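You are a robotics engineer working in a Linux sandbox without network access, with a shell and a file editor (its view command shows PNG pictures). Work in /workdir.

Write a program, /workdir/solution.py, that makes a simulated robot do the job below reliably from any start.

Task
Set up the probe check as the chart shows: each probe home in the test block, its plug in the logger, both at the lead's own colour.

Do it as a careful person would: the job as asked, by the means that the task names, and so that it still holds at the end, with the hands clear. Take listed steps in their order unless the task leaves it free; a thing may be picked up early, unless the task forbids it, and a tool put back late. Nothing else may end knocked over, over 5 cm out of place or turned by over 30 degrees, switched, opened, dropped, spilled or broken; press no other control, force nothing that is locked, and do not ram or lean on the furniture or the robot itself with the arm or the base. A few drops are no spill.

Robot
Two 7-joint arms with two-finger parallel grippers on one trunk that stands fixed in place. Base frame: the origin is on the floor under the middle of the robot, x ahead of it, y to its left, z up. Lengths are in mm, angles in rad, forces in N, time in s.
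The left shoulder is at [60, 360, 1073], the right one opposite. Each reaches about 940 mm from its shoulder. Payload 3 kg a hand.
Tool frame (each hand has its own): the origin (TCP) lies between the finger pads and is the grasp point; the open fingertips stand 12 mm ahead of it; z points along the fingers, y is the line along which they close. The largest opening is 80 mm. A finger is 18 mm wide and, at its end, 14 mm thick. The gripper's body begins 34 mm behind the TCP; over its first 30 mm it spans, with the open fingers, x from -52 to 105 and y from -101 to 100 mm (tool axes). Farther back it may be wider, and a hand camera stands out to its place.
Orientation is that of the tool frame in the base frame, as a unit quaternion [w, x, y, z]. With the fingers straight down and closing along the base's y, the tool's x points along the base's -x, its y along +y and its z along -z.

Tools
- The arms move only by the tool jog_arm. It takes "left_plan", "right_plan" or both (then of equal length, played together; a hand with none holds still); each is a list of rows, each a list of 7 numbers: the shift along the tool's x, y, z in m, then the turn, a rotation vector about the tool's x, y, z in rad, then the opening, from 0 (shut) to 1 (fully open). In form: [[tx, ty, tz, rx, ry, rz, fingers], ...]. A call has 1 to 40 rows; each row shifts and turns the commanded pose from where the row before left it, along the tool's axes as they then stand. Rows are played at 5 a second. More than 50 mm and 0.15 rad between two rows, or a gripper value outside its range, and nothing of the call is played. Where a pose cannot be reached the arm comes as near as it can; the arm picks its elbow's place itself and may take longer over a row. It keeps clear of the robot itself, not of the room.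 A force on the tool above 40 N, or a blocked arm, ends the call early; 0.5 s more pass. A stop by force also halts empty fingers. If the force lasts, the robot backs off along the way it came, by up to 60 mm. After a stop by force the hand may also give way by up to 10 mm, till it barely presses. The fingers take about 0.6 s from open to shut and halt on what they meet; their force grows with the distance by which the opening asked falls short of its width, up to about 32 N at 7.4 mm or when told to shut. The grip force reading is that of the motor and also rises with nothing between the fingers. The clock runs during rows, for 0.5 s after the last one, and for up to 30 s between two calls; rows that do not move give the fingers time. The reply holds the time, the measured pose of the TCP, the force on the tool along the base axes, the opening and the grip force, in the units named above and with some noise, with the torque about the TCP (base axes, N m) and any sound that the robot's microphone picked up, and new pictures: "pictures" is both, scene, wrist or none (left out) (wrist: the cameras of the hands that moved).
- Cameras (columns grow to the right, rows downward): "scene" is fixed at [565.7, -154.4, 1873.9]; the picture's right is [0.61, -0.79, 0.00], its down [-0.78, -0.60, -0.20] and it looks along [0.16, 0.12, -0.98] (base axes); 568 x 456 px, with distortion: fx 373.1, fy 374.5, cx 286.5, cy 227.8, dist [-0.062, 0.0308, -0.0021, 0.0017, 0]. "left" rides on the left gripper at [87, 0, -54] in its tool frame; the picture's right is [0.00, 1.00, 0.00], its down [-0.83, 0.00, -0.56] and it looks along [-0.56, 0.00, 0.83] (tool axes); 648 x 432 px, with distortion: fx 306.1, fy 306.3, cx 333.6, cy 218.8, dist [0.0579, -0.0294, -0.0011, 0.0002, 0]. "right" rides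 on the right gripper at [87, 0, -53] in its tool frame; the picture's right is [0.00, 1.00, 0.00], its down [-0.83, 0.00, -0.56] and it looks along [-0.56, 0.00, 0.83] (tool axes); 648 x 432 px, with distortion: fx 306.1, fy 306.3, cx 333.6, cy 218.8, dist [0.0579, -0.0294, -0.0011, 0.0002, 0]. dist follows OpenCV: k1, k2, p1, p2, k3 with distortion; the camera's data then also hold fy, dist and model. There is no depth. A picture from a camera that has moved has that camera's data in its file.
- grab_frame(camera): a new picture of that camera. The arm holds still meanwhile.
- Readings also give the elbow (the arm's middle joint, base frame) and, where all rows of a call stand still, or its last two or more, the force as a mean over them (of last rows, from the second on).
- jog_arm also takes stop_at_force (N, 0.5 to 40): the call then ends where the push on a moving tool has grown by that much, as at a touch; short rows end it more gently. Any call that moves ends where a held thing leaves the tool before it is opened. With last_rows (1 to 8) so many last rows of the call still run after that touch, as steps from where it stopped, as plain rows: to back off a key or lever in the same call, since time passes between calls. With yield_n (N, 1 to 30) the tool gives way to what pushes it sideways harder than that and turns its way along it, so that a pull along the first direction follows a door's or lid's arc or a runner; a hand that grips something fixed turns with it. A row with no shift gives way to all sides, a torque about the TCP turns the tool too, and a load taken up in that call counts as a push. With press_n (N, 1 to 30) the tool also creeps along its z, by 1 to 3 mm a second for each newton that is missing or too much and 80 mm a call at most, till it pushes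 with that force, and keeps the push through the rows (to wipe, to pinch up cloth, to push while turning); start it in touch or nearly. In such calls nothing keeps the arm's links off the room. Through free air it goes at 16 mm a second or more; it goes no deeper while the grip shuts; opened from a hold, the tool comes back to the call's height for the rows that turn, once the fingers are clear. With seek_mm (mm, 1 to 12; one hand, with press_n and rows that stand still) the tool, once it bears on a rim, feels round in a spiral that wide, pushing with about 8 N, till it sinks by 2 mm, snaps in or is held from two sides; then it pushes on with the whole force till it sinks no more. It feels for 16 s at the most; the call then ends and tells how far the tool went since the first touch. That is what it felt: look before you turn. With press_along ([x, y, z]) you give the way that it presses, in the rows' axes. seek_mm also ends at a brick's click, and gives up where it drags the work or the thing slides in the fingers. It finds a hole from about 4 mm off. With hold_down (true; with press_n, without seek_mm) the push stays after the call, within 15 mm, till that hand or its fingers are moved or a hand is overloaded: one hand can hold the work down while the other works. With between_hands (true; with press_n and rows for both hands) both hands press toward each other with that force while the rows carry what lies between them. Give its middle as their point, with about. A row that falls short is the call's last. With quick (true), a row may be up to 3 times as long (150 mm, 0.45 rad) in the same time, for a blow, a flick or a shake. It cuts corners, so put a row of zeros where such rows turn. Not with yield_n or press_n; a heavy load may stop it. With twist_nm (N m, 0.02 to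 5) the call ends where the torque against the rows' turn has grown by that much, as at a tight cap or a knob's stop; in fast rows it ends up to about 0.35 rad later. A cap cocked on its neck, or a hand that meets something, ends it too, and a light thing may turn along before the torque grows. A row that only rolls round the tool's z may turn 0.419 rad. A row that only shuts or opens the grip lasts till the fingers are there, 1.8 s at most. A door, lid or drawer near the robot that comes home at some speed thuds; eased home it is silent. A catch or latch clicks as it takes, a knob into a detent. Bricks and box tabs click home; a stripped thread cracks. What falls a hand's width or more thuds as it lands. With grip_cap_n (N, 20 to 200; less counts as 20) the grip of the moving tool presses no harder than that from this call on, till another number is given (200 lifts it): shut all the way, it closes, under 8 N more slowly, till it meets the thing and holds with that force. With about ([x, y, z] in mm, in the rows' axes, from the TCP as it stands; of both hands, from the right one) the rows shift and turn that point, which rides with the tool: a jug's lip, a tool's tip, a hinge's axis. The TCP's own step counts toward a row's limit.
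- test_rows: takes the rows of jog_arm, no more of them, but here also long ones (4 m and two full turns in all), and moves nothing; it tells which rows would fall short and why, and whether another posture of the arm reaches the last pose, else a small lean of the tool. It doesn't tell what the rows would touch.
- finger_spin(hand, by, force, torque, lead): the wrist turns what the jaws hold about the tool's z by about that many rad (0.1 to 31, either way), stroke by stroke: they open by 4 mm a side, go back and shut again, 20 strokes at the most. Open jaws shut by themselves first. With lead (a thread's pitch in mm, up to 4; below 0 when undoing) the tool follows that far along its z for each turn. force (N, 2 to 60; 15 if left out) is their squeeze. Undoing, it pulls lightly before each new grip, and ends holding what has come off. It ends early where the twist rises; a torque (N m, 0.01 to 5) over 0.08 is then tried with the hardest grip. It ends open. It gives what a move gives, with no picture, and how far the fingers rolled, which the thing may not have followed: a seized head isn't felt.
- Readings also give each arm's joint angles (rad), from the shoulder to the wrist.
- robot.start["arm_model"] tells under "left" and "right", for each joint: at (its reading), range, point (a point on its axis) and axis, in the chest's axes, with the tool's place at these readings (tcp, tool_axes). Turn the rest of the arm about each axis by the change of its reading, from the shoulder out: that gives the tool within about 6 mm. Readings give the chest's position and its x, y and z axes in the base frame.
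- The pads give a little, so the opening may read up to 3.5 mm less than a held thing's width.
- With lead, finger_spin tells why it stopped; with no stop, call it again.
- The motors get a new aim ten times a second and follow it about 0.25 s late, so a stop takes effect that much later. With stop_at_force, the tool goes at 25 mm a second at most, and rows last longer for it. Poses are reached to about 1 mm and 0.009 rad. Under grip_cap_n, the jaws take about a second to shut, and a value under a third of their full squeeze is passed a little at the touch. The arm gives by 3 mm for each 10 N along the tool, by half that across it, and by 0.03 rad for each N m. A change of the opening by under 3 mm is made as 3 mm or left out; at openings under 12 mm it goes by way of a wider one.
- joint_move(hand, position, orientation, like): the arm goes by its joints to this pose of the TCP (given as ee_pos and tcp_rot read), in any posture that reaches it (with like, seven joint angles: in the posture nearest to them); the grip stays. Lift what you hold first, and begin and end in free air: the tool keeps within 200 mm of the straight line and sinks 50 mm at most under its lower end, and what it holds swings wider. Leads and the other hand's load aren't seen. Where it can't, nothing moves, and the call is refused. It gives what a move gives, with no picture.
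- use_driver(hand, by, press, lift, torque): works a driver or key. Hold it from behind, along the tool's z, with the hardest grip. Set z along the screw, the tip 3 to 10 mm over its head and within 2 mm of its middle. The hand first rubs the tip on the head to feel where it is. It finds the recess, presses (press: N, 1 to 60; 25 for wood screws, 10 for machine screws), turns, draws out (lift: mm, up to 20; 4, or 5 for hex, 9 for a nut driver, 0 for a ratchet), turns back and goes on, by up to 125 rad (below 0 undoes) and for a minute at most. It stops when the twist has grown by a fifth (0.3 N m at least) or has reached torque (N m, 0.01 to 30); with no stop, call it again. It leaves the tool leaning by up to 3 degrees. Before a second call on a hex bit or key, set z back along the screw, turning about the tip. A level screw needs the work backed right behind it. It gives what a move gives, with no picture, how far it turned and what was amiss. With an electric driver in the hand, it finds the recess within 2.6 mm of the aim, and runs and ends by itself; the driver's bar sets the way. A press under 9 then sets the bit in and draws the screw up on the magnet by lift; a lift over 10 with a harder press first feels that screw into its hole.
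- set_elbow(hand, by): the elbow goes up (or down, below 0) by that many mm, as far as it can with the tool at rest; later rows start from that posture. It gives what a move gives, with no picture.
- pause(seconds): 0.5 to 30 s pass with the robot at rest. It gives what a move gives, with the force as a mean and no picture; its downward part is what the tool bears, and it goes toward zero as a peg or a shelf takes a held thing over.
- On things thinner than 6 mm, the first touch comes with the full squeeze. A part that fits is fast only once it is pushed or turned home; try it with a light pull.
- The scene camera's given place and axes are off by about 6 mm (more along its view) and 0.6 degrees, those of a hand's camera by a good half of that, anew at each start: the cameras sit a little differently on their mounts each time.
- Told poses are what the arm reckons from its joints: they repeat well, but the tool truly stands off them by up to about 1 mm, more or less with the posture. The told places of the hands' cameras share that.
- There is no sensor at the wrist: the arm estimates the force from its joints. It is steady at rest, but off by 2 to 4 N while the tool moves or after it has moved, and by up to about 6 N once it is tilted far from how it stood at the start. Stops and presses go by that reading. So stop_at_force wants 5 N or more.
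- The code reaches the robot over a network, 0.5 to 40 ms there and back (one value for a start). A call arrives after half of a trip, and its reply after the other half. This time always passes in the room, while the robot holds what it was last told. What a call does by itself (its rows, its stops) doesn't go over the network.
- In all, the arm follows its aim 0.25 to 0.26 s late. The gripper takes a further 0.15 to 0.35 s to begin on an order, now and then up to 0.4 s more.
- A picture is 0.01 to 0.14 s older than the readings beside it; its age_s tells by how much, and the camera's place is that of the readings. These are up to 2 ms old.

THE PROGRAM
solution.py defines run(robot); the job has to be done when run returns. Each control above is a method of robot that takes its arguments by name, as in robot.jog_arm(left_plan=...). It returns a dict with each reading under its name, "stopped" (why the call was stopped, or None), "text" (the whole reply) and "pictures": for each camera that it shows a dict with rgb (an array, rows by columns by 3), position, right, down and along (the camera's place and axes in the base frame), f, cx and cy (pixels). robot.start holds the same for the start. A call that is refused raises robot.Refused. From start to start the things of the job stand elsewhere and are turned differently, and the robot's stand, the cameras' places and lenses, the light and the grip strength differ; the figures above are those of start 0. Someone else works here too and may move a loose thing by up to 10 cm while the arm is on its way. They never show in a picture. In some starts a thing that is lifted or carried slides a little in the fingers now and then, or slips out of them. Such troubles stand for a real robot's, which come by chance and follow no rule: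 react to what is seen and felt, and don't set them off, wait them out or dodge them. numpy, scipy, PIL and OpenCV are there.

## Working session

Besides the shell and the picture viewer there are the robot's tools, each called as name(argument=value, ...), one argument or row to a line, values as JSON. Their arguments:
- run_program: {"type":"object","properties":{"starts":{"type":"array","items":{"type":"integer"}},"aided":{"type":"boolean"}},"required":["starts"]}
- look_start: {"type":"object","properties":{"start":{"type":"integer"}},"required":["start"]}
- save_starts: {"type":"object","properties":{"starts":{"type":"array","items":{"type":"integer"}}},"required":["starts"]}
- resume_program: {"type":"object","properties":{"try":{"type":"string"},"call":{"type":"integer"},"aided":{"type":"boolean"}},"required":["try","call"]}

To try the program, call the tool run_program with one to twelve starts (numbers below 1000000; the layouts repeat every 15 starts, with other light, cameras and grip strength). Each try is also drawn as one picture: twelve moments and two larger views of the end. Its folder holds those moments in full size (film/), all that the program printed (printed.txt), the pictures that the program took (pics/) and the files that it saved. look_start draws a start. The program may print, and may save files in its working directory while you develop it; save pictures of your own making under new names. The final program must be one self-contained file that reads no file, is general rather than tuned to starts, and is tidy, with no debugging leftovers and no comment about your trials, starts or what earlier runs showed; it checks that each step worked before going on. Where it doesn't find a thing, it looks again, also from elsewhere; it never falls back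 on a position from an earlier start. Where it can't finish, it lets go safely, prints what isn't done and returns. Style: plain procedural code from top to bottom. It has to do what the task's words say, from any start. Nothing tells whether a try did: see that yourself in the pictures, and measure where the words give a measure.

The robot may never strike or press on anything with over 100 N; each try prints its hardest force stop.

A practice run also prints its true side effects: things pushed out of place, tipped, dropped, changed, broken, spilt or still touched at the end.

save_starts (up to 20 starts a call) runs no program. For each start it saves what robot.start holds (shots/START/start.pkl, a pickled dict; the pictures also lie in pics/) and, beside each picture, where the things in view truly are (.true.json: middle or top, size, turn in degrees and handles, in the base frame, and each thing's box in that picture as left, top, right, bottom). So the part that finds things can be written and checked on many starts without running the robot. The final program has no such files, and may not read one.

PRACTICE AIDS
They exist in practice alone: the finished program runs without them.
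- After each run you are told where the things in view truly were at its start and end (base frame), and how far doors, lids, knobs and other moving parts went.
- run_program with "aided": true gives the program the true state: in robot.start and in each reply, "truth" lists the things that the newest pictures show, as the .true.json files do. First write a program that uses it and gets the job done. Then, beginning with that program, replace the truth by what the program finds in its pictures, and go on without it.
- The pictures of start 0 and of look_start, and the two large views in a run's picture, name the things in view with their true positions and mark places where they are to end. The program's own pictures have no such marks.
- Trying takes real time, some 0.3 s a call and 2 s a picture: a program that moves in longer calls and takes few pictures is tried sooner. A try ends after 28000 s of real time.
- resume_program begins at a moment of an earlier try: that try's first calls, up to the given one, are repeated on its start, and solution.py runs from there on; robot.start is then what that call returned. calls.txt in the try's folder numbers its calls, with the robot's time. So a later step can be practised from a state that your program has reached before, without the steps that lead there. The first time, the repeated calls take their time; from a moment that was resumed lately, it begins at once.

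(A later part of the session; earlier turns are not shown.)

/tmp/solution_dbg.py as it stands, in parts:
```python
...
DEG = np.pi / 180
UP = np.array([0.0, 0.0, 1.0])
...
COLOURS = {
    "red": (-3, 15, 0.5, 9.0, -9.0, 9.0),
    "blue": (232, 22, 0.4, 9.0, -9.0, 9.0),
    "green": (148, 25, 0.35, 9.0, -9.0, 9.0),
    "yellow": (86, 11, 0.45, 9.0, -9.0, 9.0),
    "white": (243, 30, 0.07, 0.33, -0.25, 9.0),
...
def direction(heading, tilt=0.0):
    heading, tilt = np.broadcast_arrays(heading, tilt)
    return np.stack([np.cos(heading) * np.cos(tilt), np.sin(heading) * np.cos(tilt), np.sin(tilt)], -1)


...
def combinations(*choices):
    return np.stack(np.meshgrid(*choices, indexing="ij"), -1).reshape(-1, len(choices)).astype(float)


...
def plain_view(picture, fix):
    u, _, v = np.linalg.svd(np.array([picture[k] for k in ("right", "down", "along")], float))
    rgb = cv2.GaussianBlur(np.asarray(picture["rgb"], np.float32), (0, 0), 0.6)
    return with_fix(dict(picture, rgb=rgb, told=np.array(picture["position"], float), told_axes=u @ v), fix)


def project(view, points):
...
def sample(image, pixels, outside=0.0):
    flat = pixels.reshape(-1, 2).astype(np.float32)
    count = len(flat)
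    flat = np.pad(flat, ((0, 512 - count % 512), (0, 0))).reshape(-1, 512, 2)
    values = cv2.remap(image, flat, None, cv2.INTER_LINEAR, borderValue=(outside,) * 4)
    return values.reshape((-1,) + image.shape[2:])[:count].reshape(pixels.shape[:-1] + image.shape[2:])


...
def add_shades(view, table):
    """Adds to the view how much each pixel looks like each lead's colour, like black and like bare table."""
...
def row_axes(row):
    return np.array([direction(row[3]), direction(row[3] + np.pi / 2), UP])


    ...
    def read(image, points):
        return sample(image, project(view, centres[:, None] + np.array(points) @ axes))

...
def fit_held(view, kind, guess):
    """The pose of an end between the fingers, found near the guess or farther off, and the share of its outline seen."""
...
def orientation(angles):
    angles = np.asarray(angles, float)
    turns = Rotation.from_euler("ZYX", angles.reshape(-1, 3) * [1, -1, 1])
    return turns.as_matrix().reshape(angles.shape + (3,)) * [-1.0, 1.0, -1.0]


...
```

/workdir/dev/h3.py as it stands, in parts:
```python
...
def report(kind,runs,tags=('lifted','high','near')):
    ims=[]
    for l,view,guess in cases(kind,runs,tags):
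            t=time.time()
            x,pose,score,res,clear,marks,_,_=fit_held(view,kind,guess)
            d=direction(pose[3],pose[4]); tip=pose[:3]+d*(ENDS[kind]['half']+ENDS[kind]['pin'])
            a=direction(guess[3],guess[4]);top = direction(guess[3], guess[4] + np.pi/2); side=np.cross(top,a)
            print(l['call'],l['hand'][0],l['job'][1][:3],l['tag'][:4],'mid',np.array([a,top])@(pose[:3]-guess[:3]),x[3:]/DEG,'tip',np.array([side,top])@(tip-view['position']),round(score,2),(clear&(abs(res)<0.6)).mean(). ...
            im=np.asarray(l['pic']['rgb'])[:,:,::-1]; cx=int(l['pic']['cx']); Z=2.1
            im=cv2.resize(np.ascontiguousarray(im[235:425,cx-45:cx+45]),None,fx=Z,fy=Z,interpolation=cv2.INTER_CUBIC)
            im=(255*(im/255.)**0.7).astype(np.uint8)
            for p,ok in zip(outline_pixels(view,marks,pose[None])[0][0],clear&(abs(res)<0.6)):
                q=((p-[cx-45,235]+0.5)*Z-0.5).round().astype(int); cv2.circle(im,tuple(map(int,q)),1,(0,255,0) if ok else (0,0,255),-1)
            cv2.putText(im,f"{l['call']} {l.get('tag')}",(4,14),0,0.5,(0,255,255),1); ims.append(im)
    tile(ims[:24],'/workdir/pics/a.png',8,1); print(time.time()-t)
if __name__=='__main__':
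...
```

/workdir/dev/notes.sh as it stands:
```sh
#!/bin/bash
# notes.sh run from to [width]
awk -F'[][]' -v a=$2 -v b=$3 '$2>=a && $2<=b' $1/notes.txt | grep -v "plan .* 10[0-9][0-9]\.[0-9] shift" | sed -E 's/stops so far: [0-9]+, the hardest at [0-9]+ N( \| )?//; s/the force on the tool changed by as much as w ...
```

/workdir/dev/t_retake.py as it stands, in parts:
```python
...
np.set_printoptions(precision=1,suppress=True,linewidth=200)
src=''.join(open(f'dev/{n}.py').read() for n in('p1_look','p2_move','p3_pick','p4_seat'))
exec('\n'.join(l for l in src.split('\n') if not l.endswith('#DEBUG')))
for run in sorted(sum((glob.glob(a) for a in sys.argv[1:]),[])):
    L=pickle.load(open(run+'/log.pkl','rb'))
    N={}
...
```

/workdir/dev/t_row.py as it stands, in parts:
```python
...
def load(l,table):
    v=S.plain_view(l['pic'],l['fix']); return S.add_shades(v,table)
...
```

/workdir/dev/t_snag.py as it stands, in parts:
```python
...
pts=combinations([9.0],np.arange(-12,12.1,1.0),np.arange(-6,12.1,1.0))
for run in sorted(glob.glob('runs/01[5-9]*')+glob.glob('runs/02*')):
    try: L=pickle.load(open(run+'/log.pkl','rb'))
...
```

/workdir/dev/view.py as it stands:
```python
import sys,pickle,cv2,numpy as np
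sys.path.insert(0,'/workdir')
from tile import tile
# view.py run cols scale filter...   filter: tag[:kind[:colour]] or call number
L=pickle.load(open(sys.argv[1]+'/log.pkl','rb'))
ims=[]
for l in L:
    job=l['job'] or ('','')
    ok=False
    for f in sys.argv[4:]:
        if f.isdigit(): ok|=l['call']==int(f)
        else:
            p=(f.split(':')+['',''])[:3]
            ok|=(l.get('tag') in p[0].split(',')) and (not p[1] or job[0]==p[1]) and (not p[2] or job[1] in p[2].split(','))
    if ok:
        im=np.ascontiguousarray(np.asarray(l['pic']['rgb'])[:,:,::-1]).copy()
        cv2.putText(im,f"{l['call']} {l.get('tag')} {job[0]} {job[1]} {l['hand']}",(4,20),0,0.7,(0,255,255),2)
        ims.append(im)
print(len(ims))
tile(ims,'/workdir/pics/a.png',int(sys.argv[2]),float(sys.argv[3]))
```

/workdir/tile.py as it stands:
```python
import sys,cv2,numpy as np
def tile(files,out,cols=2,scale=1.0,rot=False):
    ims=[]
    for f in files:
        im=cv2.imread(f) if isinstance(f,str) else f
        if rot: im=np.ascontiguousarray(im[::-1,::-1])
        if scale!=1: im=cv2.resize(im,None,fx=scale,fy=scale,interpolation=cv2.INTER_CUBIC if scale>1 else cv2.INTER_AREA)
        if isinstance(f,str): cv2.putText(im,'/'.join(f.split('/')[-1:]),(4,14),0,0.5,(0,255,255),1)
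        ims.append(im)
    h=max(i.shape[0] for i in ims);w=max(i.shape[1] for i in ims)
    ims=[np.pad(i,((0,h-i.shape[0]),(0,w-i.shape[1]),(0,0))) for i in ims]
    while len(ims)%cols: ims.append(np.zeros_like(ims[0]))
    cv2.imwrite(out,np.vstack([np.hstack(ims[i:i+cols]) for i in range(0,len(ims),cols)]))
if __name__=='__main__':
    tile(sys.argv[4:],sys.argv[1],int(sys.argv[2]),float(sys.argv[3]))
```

View /workdir/runs/019_start46/film.png

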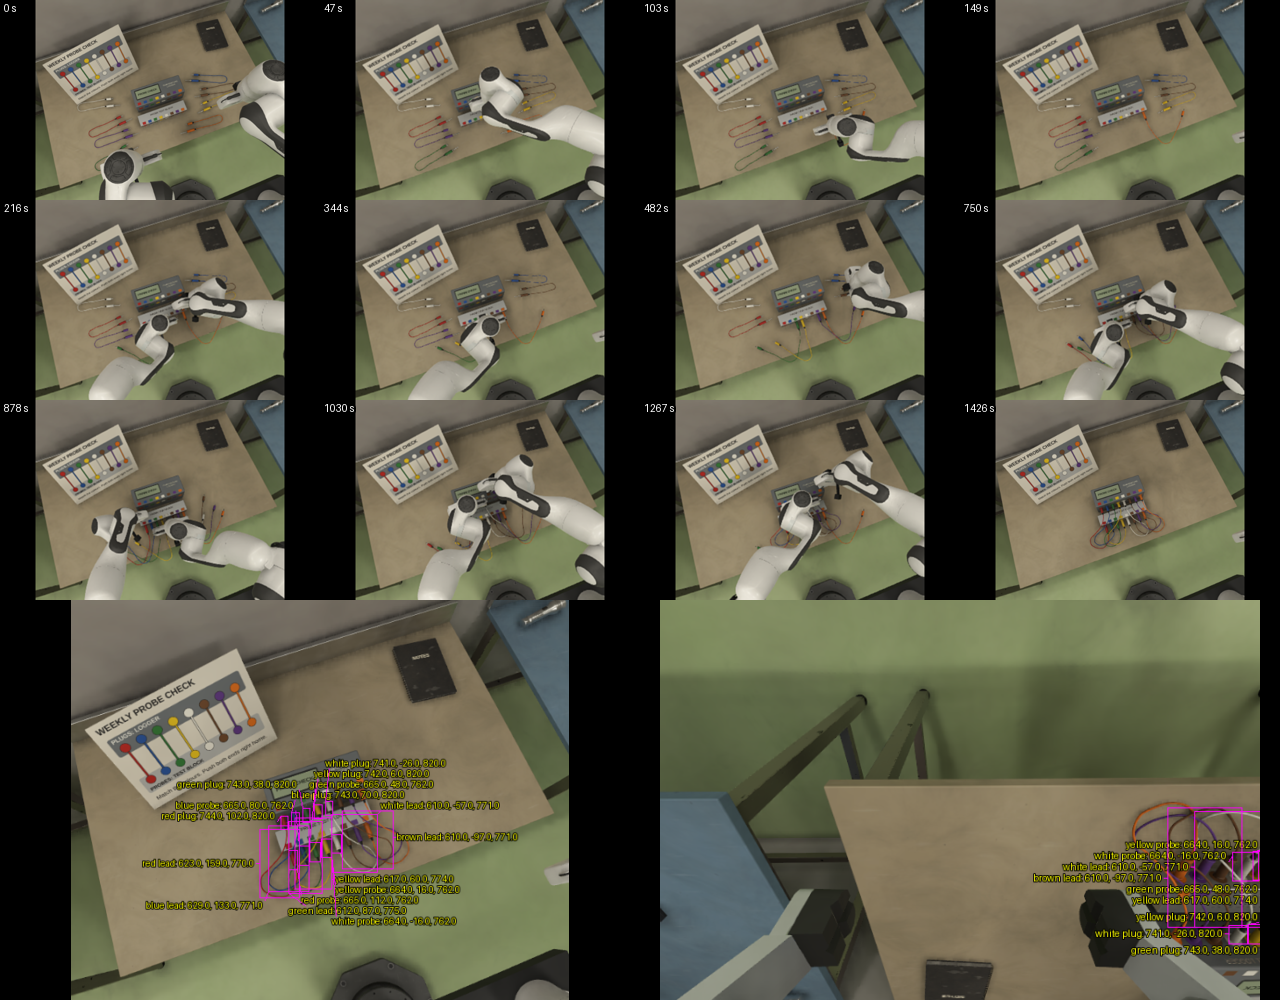

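```bash
cd /workdir && cat > dev/t_snag2.py <<'E'
import pickle,glob,sys,numpy as np,re
src=''.join(open(f'dev/{n}.py').read() for n in('p1_look','p2_move','p3_pick','p4_seat'))
exec('\n'.join(l for l in src.split('\n') if not l.endswith('#DEBUG')))
sys.path.insert(0,'/workdir')
from tile import tile
np.set_printoptions(precision=2, suppress=True, linewidth=250)
ims=[]
for run in sorted(glob.glob('runs/01[5-9]*')):
    try: L=pickle.load(open(run+'/log.pkl','rb'))
    except Exception as e: continue
    for l in L:
        if l.get('tag')=='lifted' and l['job'][0]=='probe':
            v=add_shades(plain_view(l['pic'],l['fix']),l['table'])
            p,a=l['pose']; R=orientation(a)
            kind,colour=l['job']
            held=l['held']
            c,al=p+R@held[0],R@held[1]
            pose=np.r_[c,np.arctan2(al[1],al[0]),np.arcsin(al[2])]
            if held[1][0]<0:
                fit,share=fit_held(v,kind,pose)
                if share>0.6: pose=fit
            axes = np.array([direction(pose[3], pose[4]), direction(pose[3] + np.pi / 2), UP])
            px = project(v, pose[:3] + combinations(np.arange(-19, 19, 2), np.arange(-4.5, 5, 1.5), [6.0]) @ axes)
            s={o:round(float(sample(v['shades'][o],px).mean()),3) for o in COLOURS if o not in (colour,'white','brown')}
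            o=max(s,key=s.get)
            if s[o]>0.015:
                print(run,l['call'],colour,o,s[o],l['opening'])
                im=np.ascontiguousarray(np.asarray(l['pic']['rgb'])[:,:,::-1]).copy()
                im=cv2.resize(im[250:420,240:430],None,fx=2,fy=2)
                for q in px[sample(v['shades'][o],px)>0.3]: cv2.circle(im,(int(2*(q[0]-240)),int(2*(q[1]-250))),1,(255,0,255),1)
                cv2.putText(im,f"{run[5:]} {l['call']} {o} {s[o]}",(4,20),0,0.5,(0,255,255),1)
                ims.append(im)
tile(ims[:20],'/workdir/pics/a.png',5,0.8)
E
time python dev/t_snag2.py
```

```text
runs/018_start41 99 yellow orange 0.158 13.7
runs/019_start41 62 green yellow 0.251 12.6
runs/019_start41 72 green yellow 0.233 12.6
runs/019_start47 119 green yellow 0.295 12.4
runs/019_start47 130 green yellow 0.343 12.6
runs/019_start57 116 green red 0.216 12.2
real	2m49.756s
user	2m23.224s
sys	0m28.240s
```

View /workdir/pics/a.png

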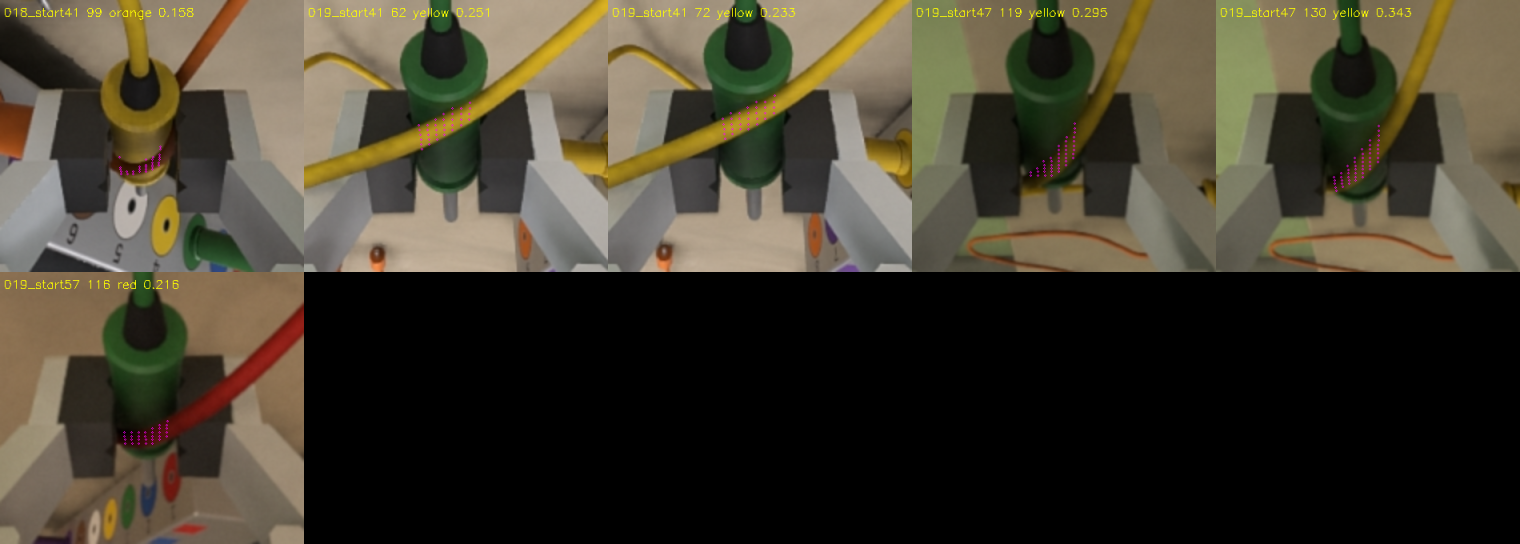

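```bash
cd /workdir && cat > dev/t_layouts.py <<'E'
import pickle,glob,sys,numpy as np,re,cv2
src=''.join(open(f'dev/{n}.py').read() for n in('p1_look','p2_move','p3_pick','p4_seat'))
exec('\n'.join(l for l in src.split('\n') if not l.endswith('#DEBUG')))
seen={}
for run in sorted(glob.glob('runs/01[5-9]*'))[::-1]:
    n=int(run.split('start')[1])%15
    if n in seen: continue
    try: S=pickle.load(open(run+'/state.pkl','rb'))
    except Exception as e: continue
    if not S: continue
    w=pickle.loads(S[min(S)])
    if w['home']: continue
    seen[n]=w
    row=w['rows']['probe']
    print(n,run[5:],row[:2].round(),round(row[3]/DEG),' '.join(f"{c[:2]}({(row_axes(row)@(w['ends']['probe',c][:3]-row[:3]))[0]:.0f},{(row_axes(row)@(w['ends']['probe',c][:3]-row[:3]))[1]:.0f})" if ('probe',c) in w['ends'] else c[:2]+'?' for c in ('green','purple','red','white','orange','yellow','brown','blue')))
pickle.dump(seen,open('/tmp/layouts.pkl','wb'))
E
python dev/t_layouts.py; cat tile.py
```

```text
14 019_start59 [678.  40.] -1 gr(-138,279) pu(-66,190) re(38,241) wh(160,246) or(-114,-175) ye(-29,-276) br(59,-244) bl(189,-214)
12 019_start57 [672. -46.] -1 gr(-96,290) pu(-80,179) re(51,224) wh(167,256) or(-79,-148) ye(-20,-245) br(65,-293) bl(211,-249)
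8 019_start53 [681. -19.] 1 gr(-99,152) pu(-40,287) re(43,253) wh(173,262) or(-123,-196) ye(-45,-178) br(55,-256) bl(157,-207)
6 019_start51 [686. -62.] -1 gr(-123,196) pu(-43,251) re(33,272) wh(116,288) or(-128,-181) ye(-35,-239) br(45,-223) bl(131,-215)
3 019_start48 [668.  91.] -2 gr(-116,195) pu(-31,243) re(45,284) wh(142,295) or(-106,-202) ye(-17,-236) br(79,-272) bl(185,-270)
2 019_start47 [670.  -7.] 1 gr(-120,201) pu(-10,239) re(67,255) wh(198,249) or(-121,-237) ye(-70,-127) br(50,-241) bl(150,-245)
1 019_start46 [670.  -1.] 0 gr(-106,245) pu(-23,216) re(60,228) wh(180,267) or(-111,-115) ye(-29,-251) br(52,-271) bl(155,-253)
11 019_start41 [669.  -7.] 1 gr(-99,132) pu(-42,280) re(56,233) wh(132,270) or(-119,-262) ye(-68,-113) br(55,-248) bl(142,-273)
0 018_start60 [663. -14.] 2 gr(-92,177) pu(-11,247) re(65,217) wh(222,231) or(-101,-128) ye(-24,-259) br(62,-249) bl(217,-155)
4 018_start49 [663. -17.] 3 gr(-84,227) pu(-7,250) re(73,253) wh(199,248) or(-121,-175) ye(-20,-273) br(121,-193) bl(192,-267)
13 018_start43 [ 656. -109.] -3 gr(-92,121) pu(-25,291) re(60,268) wh(144,290) or(-88,-224) ye(1,-280) br(75,-231) bl(178,-257)
10 018_start40 [670. -49.] 0 gr(-127,195) pu(-40,250) re(52,250) wh(145,228) or(-119,-222) ye(-34,-195) br(72,-276) bl(212,-220)
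9 018_start39 [653.  17.] -1 gr(-105,167) pu(-9,256) re(68,229) wh(173,230) or(-91,-286) ye(3,-254) br(102,-263) bl(215,-276)
7 018_start37 [671.  85.] 2 gr(-98,233) pu(-18,248) re(63,234) wh(181,282) or(-81,-230) ye(-105,-92) br(61,-222) bl(179,-239)
5 018_start35 [665.  -7.] 2 gr(-114,232) pu(-20,255) re(65,264) wh(160,235) or(-102,-110) ye(-22,-234) br(69,-255) bl(217,-238)
import sys,cv2,numpy as np
def tile(files,out,cols=2,scale=1.0,rot=False):
    ims=[]
    for f in files:
        im=cv2.imread(f) if isinstance(f,str) else f
        if rot: im=np.ascontiguousarray(im[::-1,::-1])
        if scale!=1: im=cv2.resize(im,None,fx=scale,fy=scale,interpolation=cv2.INTER_CUBIC if scale>1 else cv2.INTER_AREA)
        if isinstance(f,str): cv2.putText(im,'/'.join(f.split('/')[-1:]),(4,14),0,0.5,(0,255,255),1)
        ims.append(im)
    h=max(i.shape[0] for i in ims);w=max(i.shape[1] for i in ims)
    ims=[np.pad(i,((0,h-i.shape[0]),(0,w-i.shape[1]),(0,0))) for i in ims]
    while len(ims)%cols: ims.append(np.zeros_like(ims[0]))
    cv2.imwrite(out,np.vstack([np.hstack(ims[i:i+cols]) for i in range(0,len(ims),cols)]))
if __name__=='__main__':
    tile(sys.argv[4:],sys.argv[1],int(sys.argv[2]),float(sys.argv[3]))
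```

```bash
cd /workdir && cat > dev/t_plan.py <<'E'
# t_plan.py scale run:call[,call..] ... -> top-down rectified views in the block's frame
import pickle,glob,sys,numpy as np,re,cv2
src=''.join(open(f'dev/{n}.py').read() for n in('p1_look','p2_move','p3_pick','p4_seat'))
exec('\n'.join(l for l in src.split('\n') if not l.endswith('#DEBUG')))
sys.path.insert(0,'/workdir')
from tile import tile
def plan(ls):
    row=ls[0]['rows']['probe']
    a,b=np.meshgrid(np.arange(170,-190,-1.0),np.arange(400,-400,-1.0),indexing='ij')
    P=np.stack([a,b,np.full(a.shape,-19.0)],-1)@row_axes(row)+row[:3]
    out=np.zeros(a.shape+(3,),np.float32); best=np.full(a.shape,1e9)
    for l in ls:
        v=plain_view(l['pic'],l['fix']); px=project(v,P)
        im=sample(np.asarray(l['pic']['rgb'],np.float32),px,-1.0)
        d=np.linalg.norm(px-[330,170],axis=2)+1e9*((im[...,0]<0)|(px[...,1]>310))
        m=d<best; out[m]=im[m]; best=np.minimum(best,d)
    im=np.ascontiguousarray(out[...,::-1].clip(0,255).astype(np.uint8))
    for y in range(-300,301,100):
        for x in (100,0,-100): cv2.circle(im,(400-y,170-x),2,(255,0,255),-1)
    return im
if __name__=='__main__':
    ims=[]
    for a in sys.argv[3:]:
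        run,what=a.split(':')
        L=pickle.load(open('runs/'+run+'/log.pkl','rb'))
        if what=='mid': ls=[l for l in L if l.get('tag')=='survey' and l['job'] and l['job'][0]=='survey'][:4:2]
        elif what=='end': ls=[l for l in L if l.get('tag')=='after'][:4:2]
        else: ls=[l for l in L if l['call'] in map(int,what.split(','))]
        im=plan(ls); cv2.putText(im,a,(4,20),0,0.7,(0,255,255),2); ims.append(im)
    tile(ims,'/workdir/pics/a.png',int(sys.argv[1]),float(sys.argv[2]))
E
python dev/t_plan.py 2 1 019_start41:mid 019_start46:mid 019_start47:mid 019_start48:mid 019_start53:mid 019_start57:mid 019_start59:mid 018_start60:mid
```

```text
(no output)
```

View /workdir/pics/a.png

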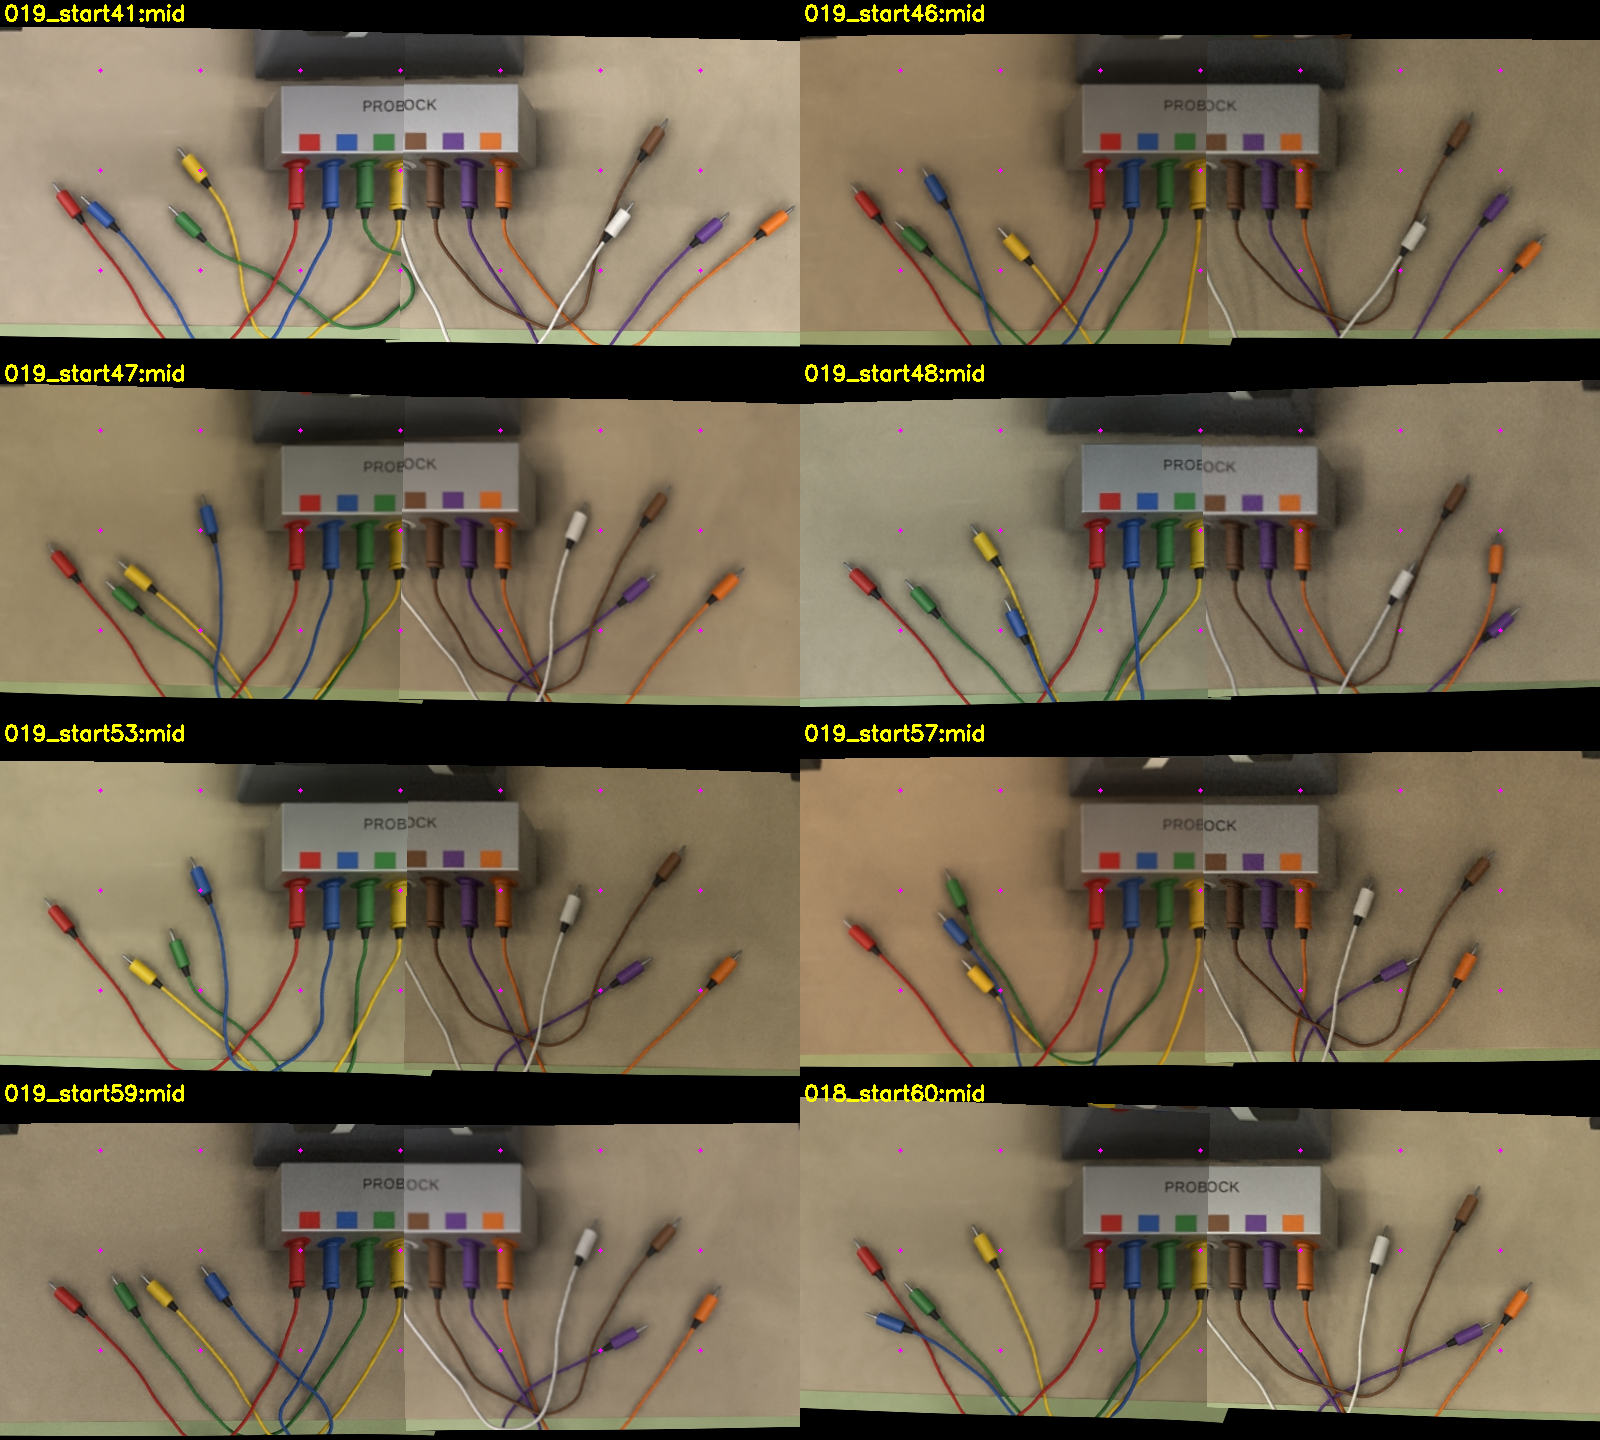

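```bash
cd /workdir && grep "=====" runs/019_start48/notes.txt | tr '\n' ' '; echo; dev/notes.sh runs/019_start48 392 412; python dev/view.py runs/019_start48 3 0.8 hover,lifted,high:plug:white
```

```text
[19] ===== probe green 62.4 [56] ===== probe orange 146.4 [96] ===== probe purple 236.7 [149] ===== probe yellow 357.5 [186] ===== probe red 445.6 [222] ===== probe brown 528.6 [259] ===== probe white 611.0 [314] ===== probe blue 737.4 [368] ===== survey  868.5 [373] ===== plug blue 890.2 [399] ===== plug white 955.7 [425] ===== plug brown 1014.0 [532] ===== plug red 1355.2 [558] ===== plug yellow 1416.2 [636] ===== plug purple 1637.6 [673] ===== plug orange 1730.5 [698] ===== plug green 1790.0 [726] ===== check  1863.2 [746] ===== probe green 1925.2 [749] ===== probe purple 1938.6 [752] ===== probe yellow 1950.9 [755] ===== probe red 1963.7 [757] ===== probe brown 1973.2 [760] ===== probe white 1984.5 
[392] l 942.0 [749.1 187.6 826.5] [-3.6 11.5 0.1] err [-1.3 0. 0.1] F [-8.4, 0.3, 1.5] H[4.0, -0.6, 25.8] o 12.4 
[393] l 942.9 [750.7 187.4 826.4] [-3.5 11.4 0.1] err [-1.4 -0.1 -0.1] F [-14.4, 3.0, 3.5] H[4.6, -0.6, 25.7] o 12.4 
[394] l 943.8 [754.7 187. 826.1] [-3.5 11.5 0.1] err [1. -0.3 -0.4] F [-8.7, 1.1, 2.0] H[3.8, -0.9, 26.0] o 12.4 heard: snap
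[394] pushed [15.61 -0.42 -0.15]
[395] l 946.2 [754.8 187. 826.2] [-3.5 11.5 0.1] err F [0.4, 0.0, 0.7] H[3.3, -1.0, 26.2] o 18.4 
[396] r 948.1 [784.1 0.1 958.4] [-3. 0.1 32.8] err [-2.6 -0.1 -19.3] F [3.6, -0.9, -0.3] o 0.0 
[397] l 949.6 [744.9 188.5 874.4] [-3.5 11.5 0.1] err [-0.4 0.9 -0.1] F [0.4, -0.9, 1.4] o 18.4 
[398] r 953.7 [390.3 -449.4 1032.8] [0. -0. -0.3] err [0.3 0.6 2.8] F [1.6, -2.8, 0.1] o 0.0 
[399] l 955.7 [739.6 188.2 882.4] [-3. 12.1 0.2] err [0.3 0. 0.5] F [1.7, -0.7, 1.2] o 50.2 
[399] row (([-0.03, -0.09, -0. , -0.]), 245)
[399] in socket blue plug -0.5 [0. 0.] [756.34 187.29 820.11] 0.95
[399] ===== plug white 955.7
[399] plan left 16.7 shift -5.0 slant 0 [-30. 12. 0.] open 23 depth 8.4 room 12 spare 116 False
[399] plan right 0.4 shift -5.0 slant 0 [-30. 12. 0.] open 23 depth 8.4 room 12 spare 173 True
[400] l 961.1 [388.8 449.4 1029.1] [0.3 0.1 -0.6] err [-1.2 -0.6 -0.9] F [0.7, -0.7, 1.1] o 50.2 
[401] r 964.9 [588.8 -96.8 839.] [-30.4 11.7 -0.] err [-0.5 0.6 1.2] F [1.7, 1.8, -0.6] o 30.0 
[401] hover [613.29 -112.01 746.4 -0.6 0.]
[401] plan left 18.1 shift -2.5 slant 15 [-19. 12. 0.] open 28 depth 8.4 room 17 spare 108 False
[401] plan right 1.8 shift -2.5 slant 15 [-19. 12. 0.] open 28 depth 8.4 room 17 spare 207 True
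[402] r 968.4 [597.3 -105.3 813.7] [-19.2 12.1 0.1] err [-0.5 0.6 0.4] F [2.5, -0.5, -2.0] o 27.0 
[403] r 969.7 [605.3 -108.8 775.9] [-19.3 12.1 -0.] err [0. -0.3 -0.2] F [2.3, 1.3, 1.0] o 27.0 
[404] r 971.4 [610. -110.2 755.3] [-19.3 12.1 -0.] err [0.4 -0.2 0.7] F [4.3, -0.3, 0.0] o 27.0 
[405] r 973.1 [610.1 -110.2 755.3] [-19.8 12.1 0.] err F [4.9, -0.2, 0.1] o 11.9 
[406] r 975.2 [606.2 -109.1 814.2] [-19.8 12.1 0.] err [0.1 -0.3 -0.7] F [2.4, 0.7, 0.8] o 11.9 
[406] hold [-1.36 0.71 10.46] yaw -0.77 pitch 12.3 share 0.85
[407] r 980.9 [704.1 93.5 894.8] [-2.1 12.1 0.1] err [-0.3 0.6 0.4] F [3.2, -0.9, 0.8] o 11.9 
[407] row (([-0.91, 1.01, -0.37, -0.]), 288)
[407] hold [-0.07 0.65 9.9] yaw -0.71 pitch 12.66 share 0.94
[407] steady [798.68 230.05 883.45] 142 0 28 60.725337709164705
[408] l 985.4 [798.3 236. 892.3] [-3.1 -0.1 -42.4] err [-0.7 -0. -1.2] F [0.2, -0.4, 2.4] o 0.0 
[409] l 987.1 [798.9 230.2 882.6] [-2.6 0. -42.8] err [0.2 0.1 5.1] F [-0.9, 0.1, 3.0] o 0.0 stopped in row 5 (left hand): TOUCH
[410] l 989.1 [798.7 230.2 882.4] [-2.6 0.6 -42.9] err F [0.0, -1.3, 26.4] o 0.0 
[411] r 992.8 [720.4 94.2 828.5] [-2.1 12.6 0.1] err [0.7 0.9 -0.3] F [1.8, -1.5, 0.8] H[0.1, -1.5, 26.1] o 11.9 
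[411] row (([0.31, 0.04, 0.07, -0.]), 141)
[411] hold [-0.46 0.74 9.83] yaw -0.56 pitch 12.55 share 0.94
[411] offset [-14.33 1.09 -0.16] [0.24 0.07]
[412] r 995.3 [727. 92.6 828.5] [-2.1 12.6 0.1] err [0.3 -0.2 -0.2] F [2.3, -0.7, -0.5] H[-0.2, -1.3, 26.5] o 11.9 
[412] row (([-0.14, -0.22, 0.05, 0.]), 143)
[412] hold [-0.3 0.68 9.51] yaw -0.63 pitch 12.29 share 0.96
[412] offset [-7.75 -0.04 0.19]
3
```

View /workdir/pics/a.png

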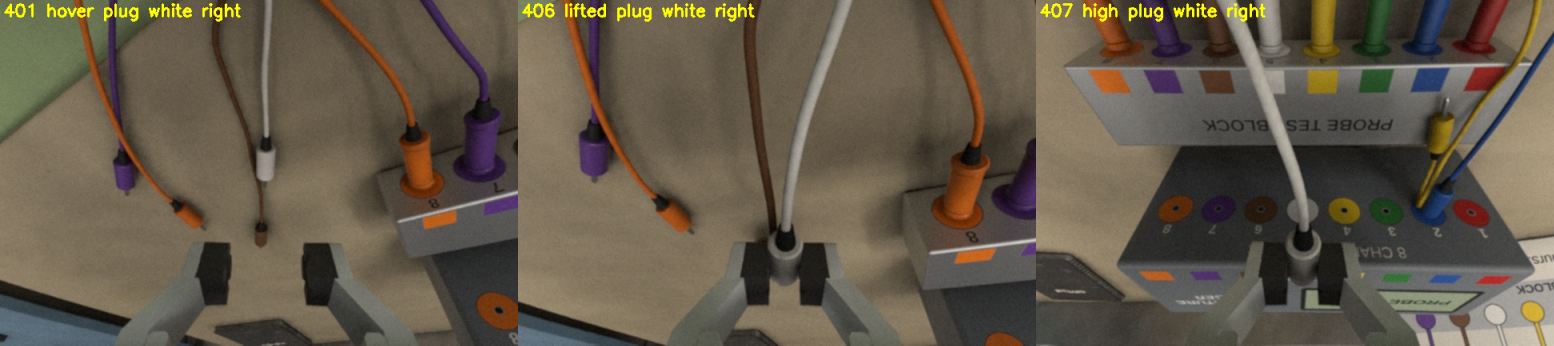

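```bash
cd /workdir && cat > dev/t_spots.py <<'E'
import pickle,glob,sys,numpy as np,re,cv2
src=''.join(open(f'dev/{n}.py').read() for n in('p1_look','p2_move','p3_pick','p4_seat'))
exec('\n'.join(l for l in src.split('\n') if not l.endswith('#DEBUG')))
res={}
for run in sys.argv[1:]:
    try: S=pickle.load(open(run+'/state.pkl','rb'))
    except Exception as e: continue
    W=[pickle.loads(S[k]) for k in sorted(S)]
    first=[w for w in W if w['job'][0]=='plug']
    if not first: continue
    first=first[0]
    notes=open(run+'/notes.txt').read()
    row=first['rows']['probe']
    for m in re.finditer(r'===== probe (\w+)(.*?)(?======)',notes,re.S):
        c=m.group(1); s=re.findall(r'spot \[ *([-\d.]+) +([-\d.]+)',m.group(2))
        if not s or ('plug',c) not in first['ends']: continue
        s=np.array([*map(float,s[-1]),0]); e=first['ends']['plug',c]
        a=row_axes(row)@(s-row[:3]); b=row_axes(row)@(e[:3]-row[:3])
        side=1 if c in('red','blue','green','yellow') else -1
        res.setdefault(c,[]).append((run[5:],a[0],side*a[1],b[0]-a[0],side*(b[1]-a[1]),side*(e[3]-row[3])/DEG))
for c,v in res.items():
    print(c)
    print('   ',' '.join(f"({x[1]:.0f},{x[2]:.0f})+({x[3]:.0f},{x[4]:.0f}){x[5]:.0f}" for x in v))
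    d=np.array([x[3:] for x in v]); print('    median',np.median(d,0).round(),'std',d.std(0).round())
E
python dev/t_spots.py runs/018* runs/019*; python dev/view.py runs/019_start53 4 0.62 hover:plug; cp pics/a.png pics/b.png;  python dev/view.py runs/019_start57 4 0.62 hover:plug; python tile.py pics/c.png 1 1 pics/a.png pics/b.png
```

```text
green
    (-75,307)+(14,-22)50 (-71,308)+(12,-28)33 (-82,297)+(17,-30)40 (-92,308)+(16,-29)48 (-80,238)+(32,-17)19 (-63,308)+(10,-30)42 (-71,305)+(19,-27)42 (-86,235)+(31,-23)46 (-82,305)+(12,-19)49 (-90,313)+(21,-38)49 (-89,304)+(19,-28)40 (-90,240)+(25,-20)19 (-24,250)+(20,-7)24 (-30,292)+(-18,-17)33
    median [ 18. -25.  41.] std [11.  7. 11.]
orange
    (-90,365)+(31,-52)34 (-90,366)+(5,-33)36 (-60,369)+(-2,-32)43 (-97,370)+(27,-41)44 (-62,343)+(6,-36)44 (-99,295)+(32,-10)33 (-83,365)+(29,-50)34 (-67,366)+(14,7)51 (-83,369)+(-1,-42)40 (-52,360)+(-4,-36)46 (26,333)+(-56,-38)5 (-87,368)+(7,-45)41 (-84,311)+(7,-46)28 (-95,339)+(37,-34)33
    median [  7. -37.  38.] std [23. 15. 11.]
purple
    (-86,239)+(17,13)-300 (-13,291)+(8,-26)25 (-21,268)+(26,-14)22 (-98,242)+(-2,-20)54 (-64,181)+(17,5)38 (-84,218)+(-2,-11)55 (-87,239)+(3,28)-293 (-74,267)+(13,40)48 (-55,259)+(17,35)40 (-52,244)+(-8,-9)50 (-88,318)+(-7,-19)47 (-76,244)+(-6,-14)55 (-79,191)+(-1,4)-298 (-84,229)+(-5,-5)-297
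    median [ 1. -7. 39.] std [ 11.  21. 154.]
yellow
    (-13,237)+(4,10)39 (-68,196)+(0,0)33 (-62,201)+(6,-19)41 (-21,240)+(4,-15)37 (-91,270)+(16,-28)51 (3,240)+(18,-24)29 (-5,237)+(6,-22)29 (-6,208)+(7,-3)37 (-86,203)+(8,-18)42 (-70,280)+(22,-18)50 (-13,240)+(-4,-25)33 (-103,277)+(21,-20)49 (-98,247)+(9,-27)44 (-51,205)+(7,35)47
    median [  7. -19.  40.] std [ 7. 17.  7.]
red
    (-56,368)+(32,-33)42 (-4,352)+(17,-39)40 (-58,361)+(25,-32)33 (-63,368)+(38,-32)36 (-68,363)+(27,-28)44 (-44,368)+(37,-32)37 (-47,366)+(36,-36)36 (-54,366)+(20,-36)36 (-76,369)+(41,-36)38 (-59,368)+(24,-33)40 (-78,366)+(27,-30)44 (-69,370)+(40,-32)38 (-73,367)+(25,-30)49 (-73,367)+(23,-35)46
    median [ 27. -33.  39.] std [8. 3. 4.]
brown
    (13,272)+(20,-23)24 (-87,282)+(22,13)40 (-59,287)+(33,-15)33 (-2,281)+(10,-15)49 (17,276)+(18,-22)34 (7,272)+(13,-27)40 (12,272)+(28,-6)29 (18,271)+(11,-18)34 (29,265)+(5,-7)32 (14,272)+(8,-17)36 (29,267)+(3,-13)32 (-7,281)+(30,-13)39 (-4,284)+(22,-7)40 (11,276)+(1,-13)42
    median [ 16. -14.  35.] std [10.  9.  6.]
white
    (-7,199)+(15,-18)21 (-38,202)+(10,-27)43 (-27,192)+(-1,-38)28 (-37,188)+(3,-16)28 (-89,203)+(11,-23)41 (-14,194)+(10,-17)20 (-10,203)+(9,-24)17 (-54,240)+(1,-22)36 (-65,229)+(-1,-16)33 (-5,195)+(6,-19)21 (-58,229)+(4,-28)29 (-24,193)+(3,-22)20 (-25,184)+(12,-20)18 (-6,200)+(11,-15)22
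    median [  7. -21.  25.] std [5. 6. 8.]
blue
    (20,200)+(-6,-23)3 (-41,169)+(-10,-0)31 (-26,224)+(7,19)28 (-92,340)+(12,-34)47 (30,284)+(9,-30)32 (-82,327)+(12,28)55 (-90,319)+(18,-10)68 (-52,270)+(7,29)47 (-30,235)+(10,29)33 (2,215)+(7,-23)14 (-99,202)+(5,-17)26 (-2,217)+(9,-17)22 (-54,278)+(12,-33)41 (-29,184)+(-9,1)35
    median [  8. -14.  32.] std [ 8. 23. 16.]
8
11
```

View /workdir/pics/c.png

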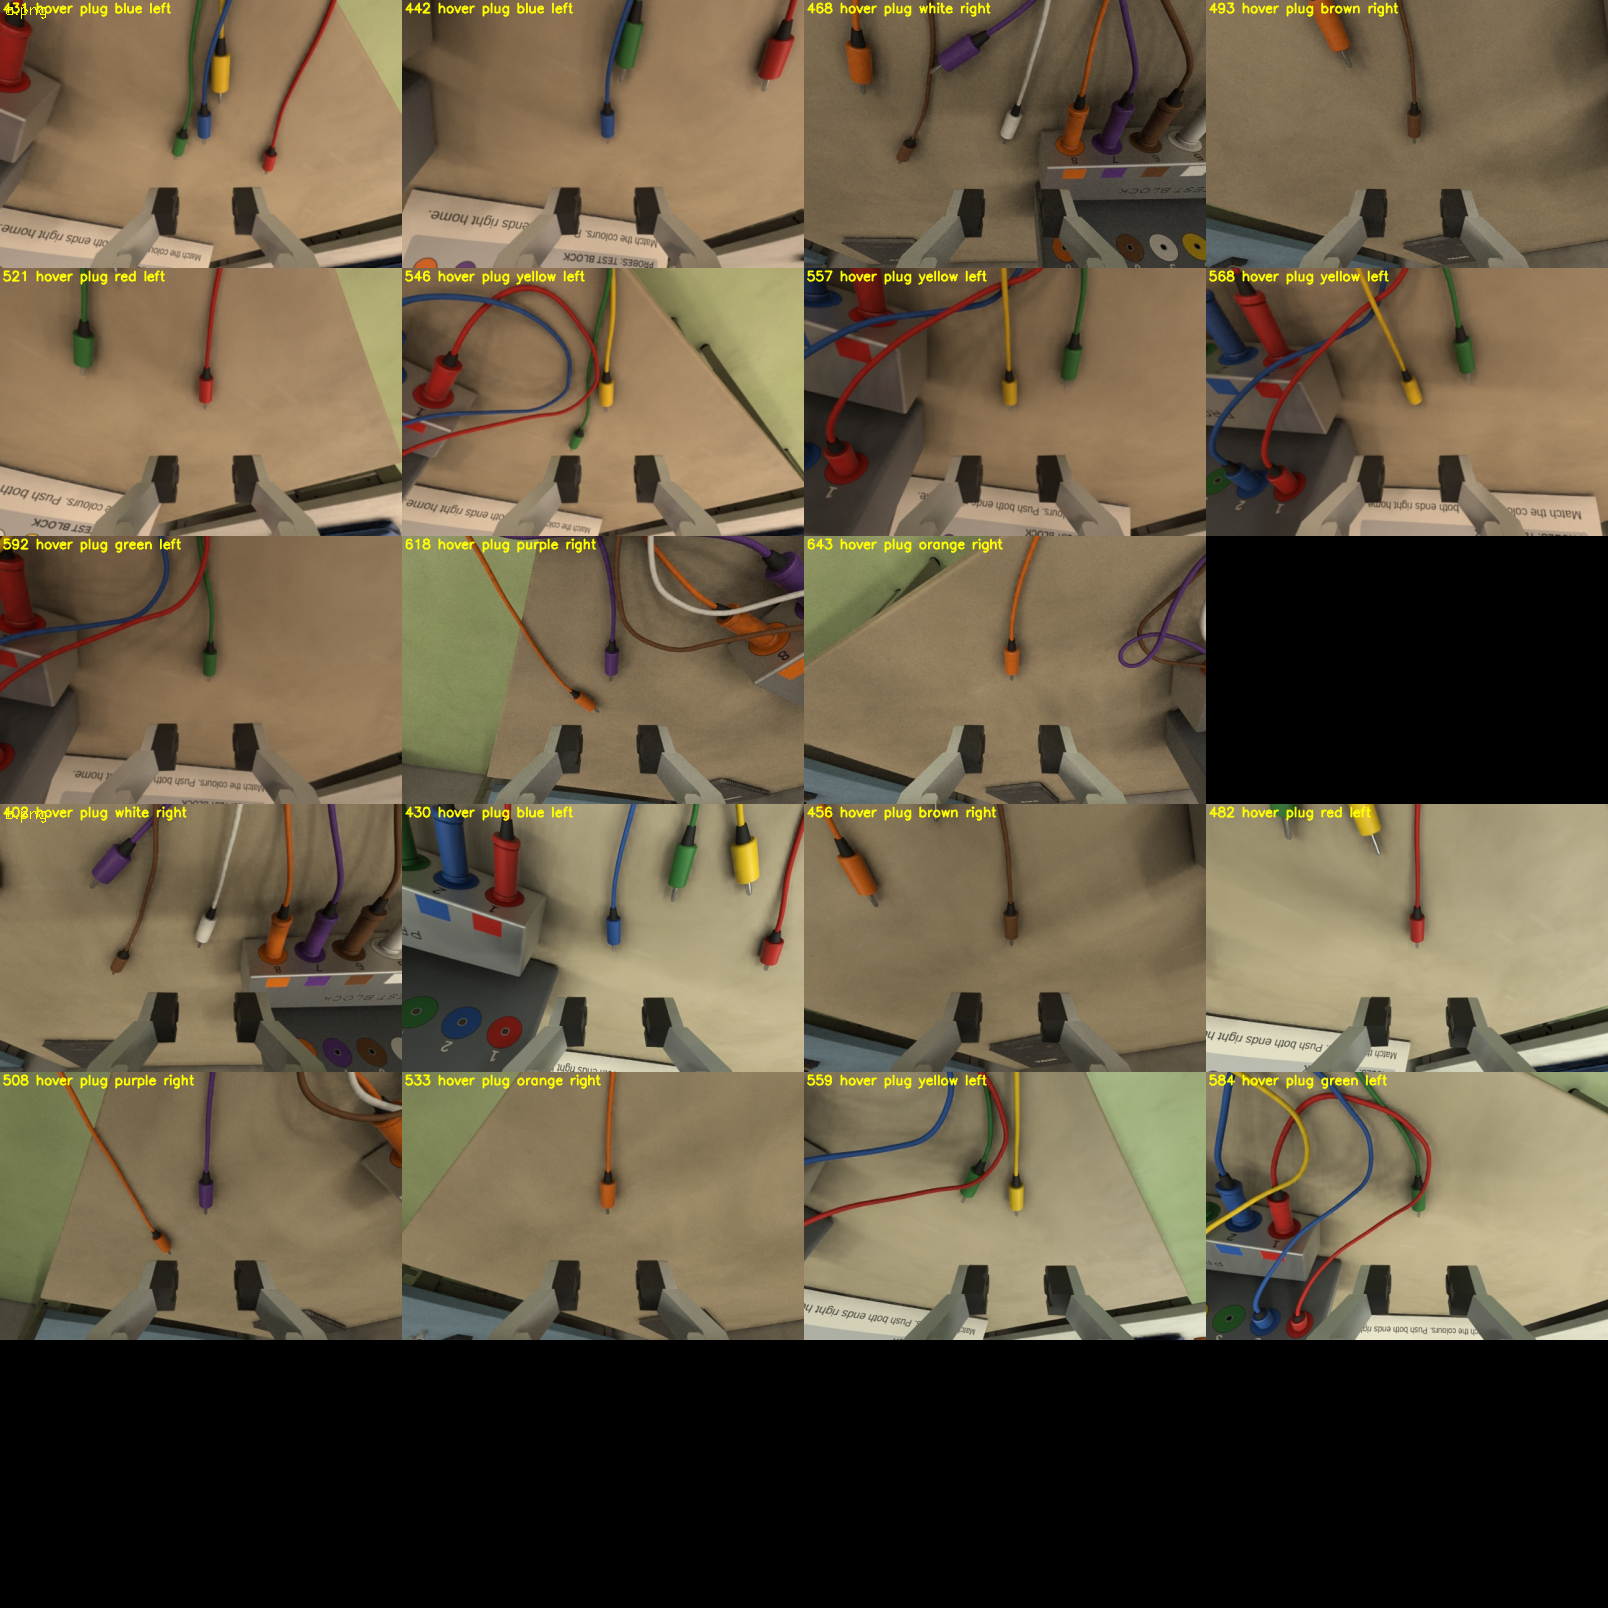

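```bash
cd /workdir && for r in runs/018* runs/019* runs/02*; do echo $r $(stat -c '%y' $r/solution.py | cut -c12-19) $(ls -l --time-style=full-iso $r/pics | awk 'NR==2{print substr($7,1,8)}') $(stat -c '%y' $r/notes.txt | cut -c12-19) $(wc -l < $r/calls.txt); done; python dev/t_plan.py 2 1 019_start41:end 019_start46:end 019_start47:end 019_start53:end 019_start57:end 019_start59:end
```

```text
runs/018_start35 13:37:03 00:00:00 14:15:15 601
runs/018_start37 13:36:41 00:00:00 14:14:35 600
runs/018_start39 13:36:41 00:00:00 14:17:10 605
runs/018_start40 13:37:01 00:00:00 14:15:16 613
runs/018_start41 13:37:03 00:00:00 14:56:50 1181
runs/018_start43 13:36:42 00:00:00 14:16:44 628
runs/018_start49 13:37:05 00:00:00 14:15:23 614
runs/018_start60 13:36:41 00:00:00 14:17:41 621
runs/019_start41 15:11:08 00:00:00 15:47:01 633
runs/019_start46 15:11:09 00:00:00 15:43:08 604
runs/019_start47 15:10:45 00:00:00 15:45:22 643
runs/019_start48 15:10:44 00:00:00 16:02:12 833
runs/019_start51 15:10:40 00:00:00 15:24:55 250
runs/019_start53 15:11:12 00:00:00 15:44:24 614
runs/019_start57 15:11:12 00:00:00 15:46:36 674
runs/019_start59 15:10:44 00:00:00 15:42:18 593
runs/020_start51 16:08:11 00:00:00 168
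runs/021_start51 16:21:29 00:00:00 177
runs/022_start51 16:24:04 00:00:00 408
runs/023_start51 16:40:01 00:00:00 467stat: cannot statx 'runs/020_start51/notes.txt': No such file or directory
stat: cannot statx 'runs/021_start51/notes.txt': No such file or directory
stat: cannot statx 'runs/022_start51/notes.txt': No such file or directory
stat: cannot statx 'runs/023_start51/notes.txt': No such file or directory
```

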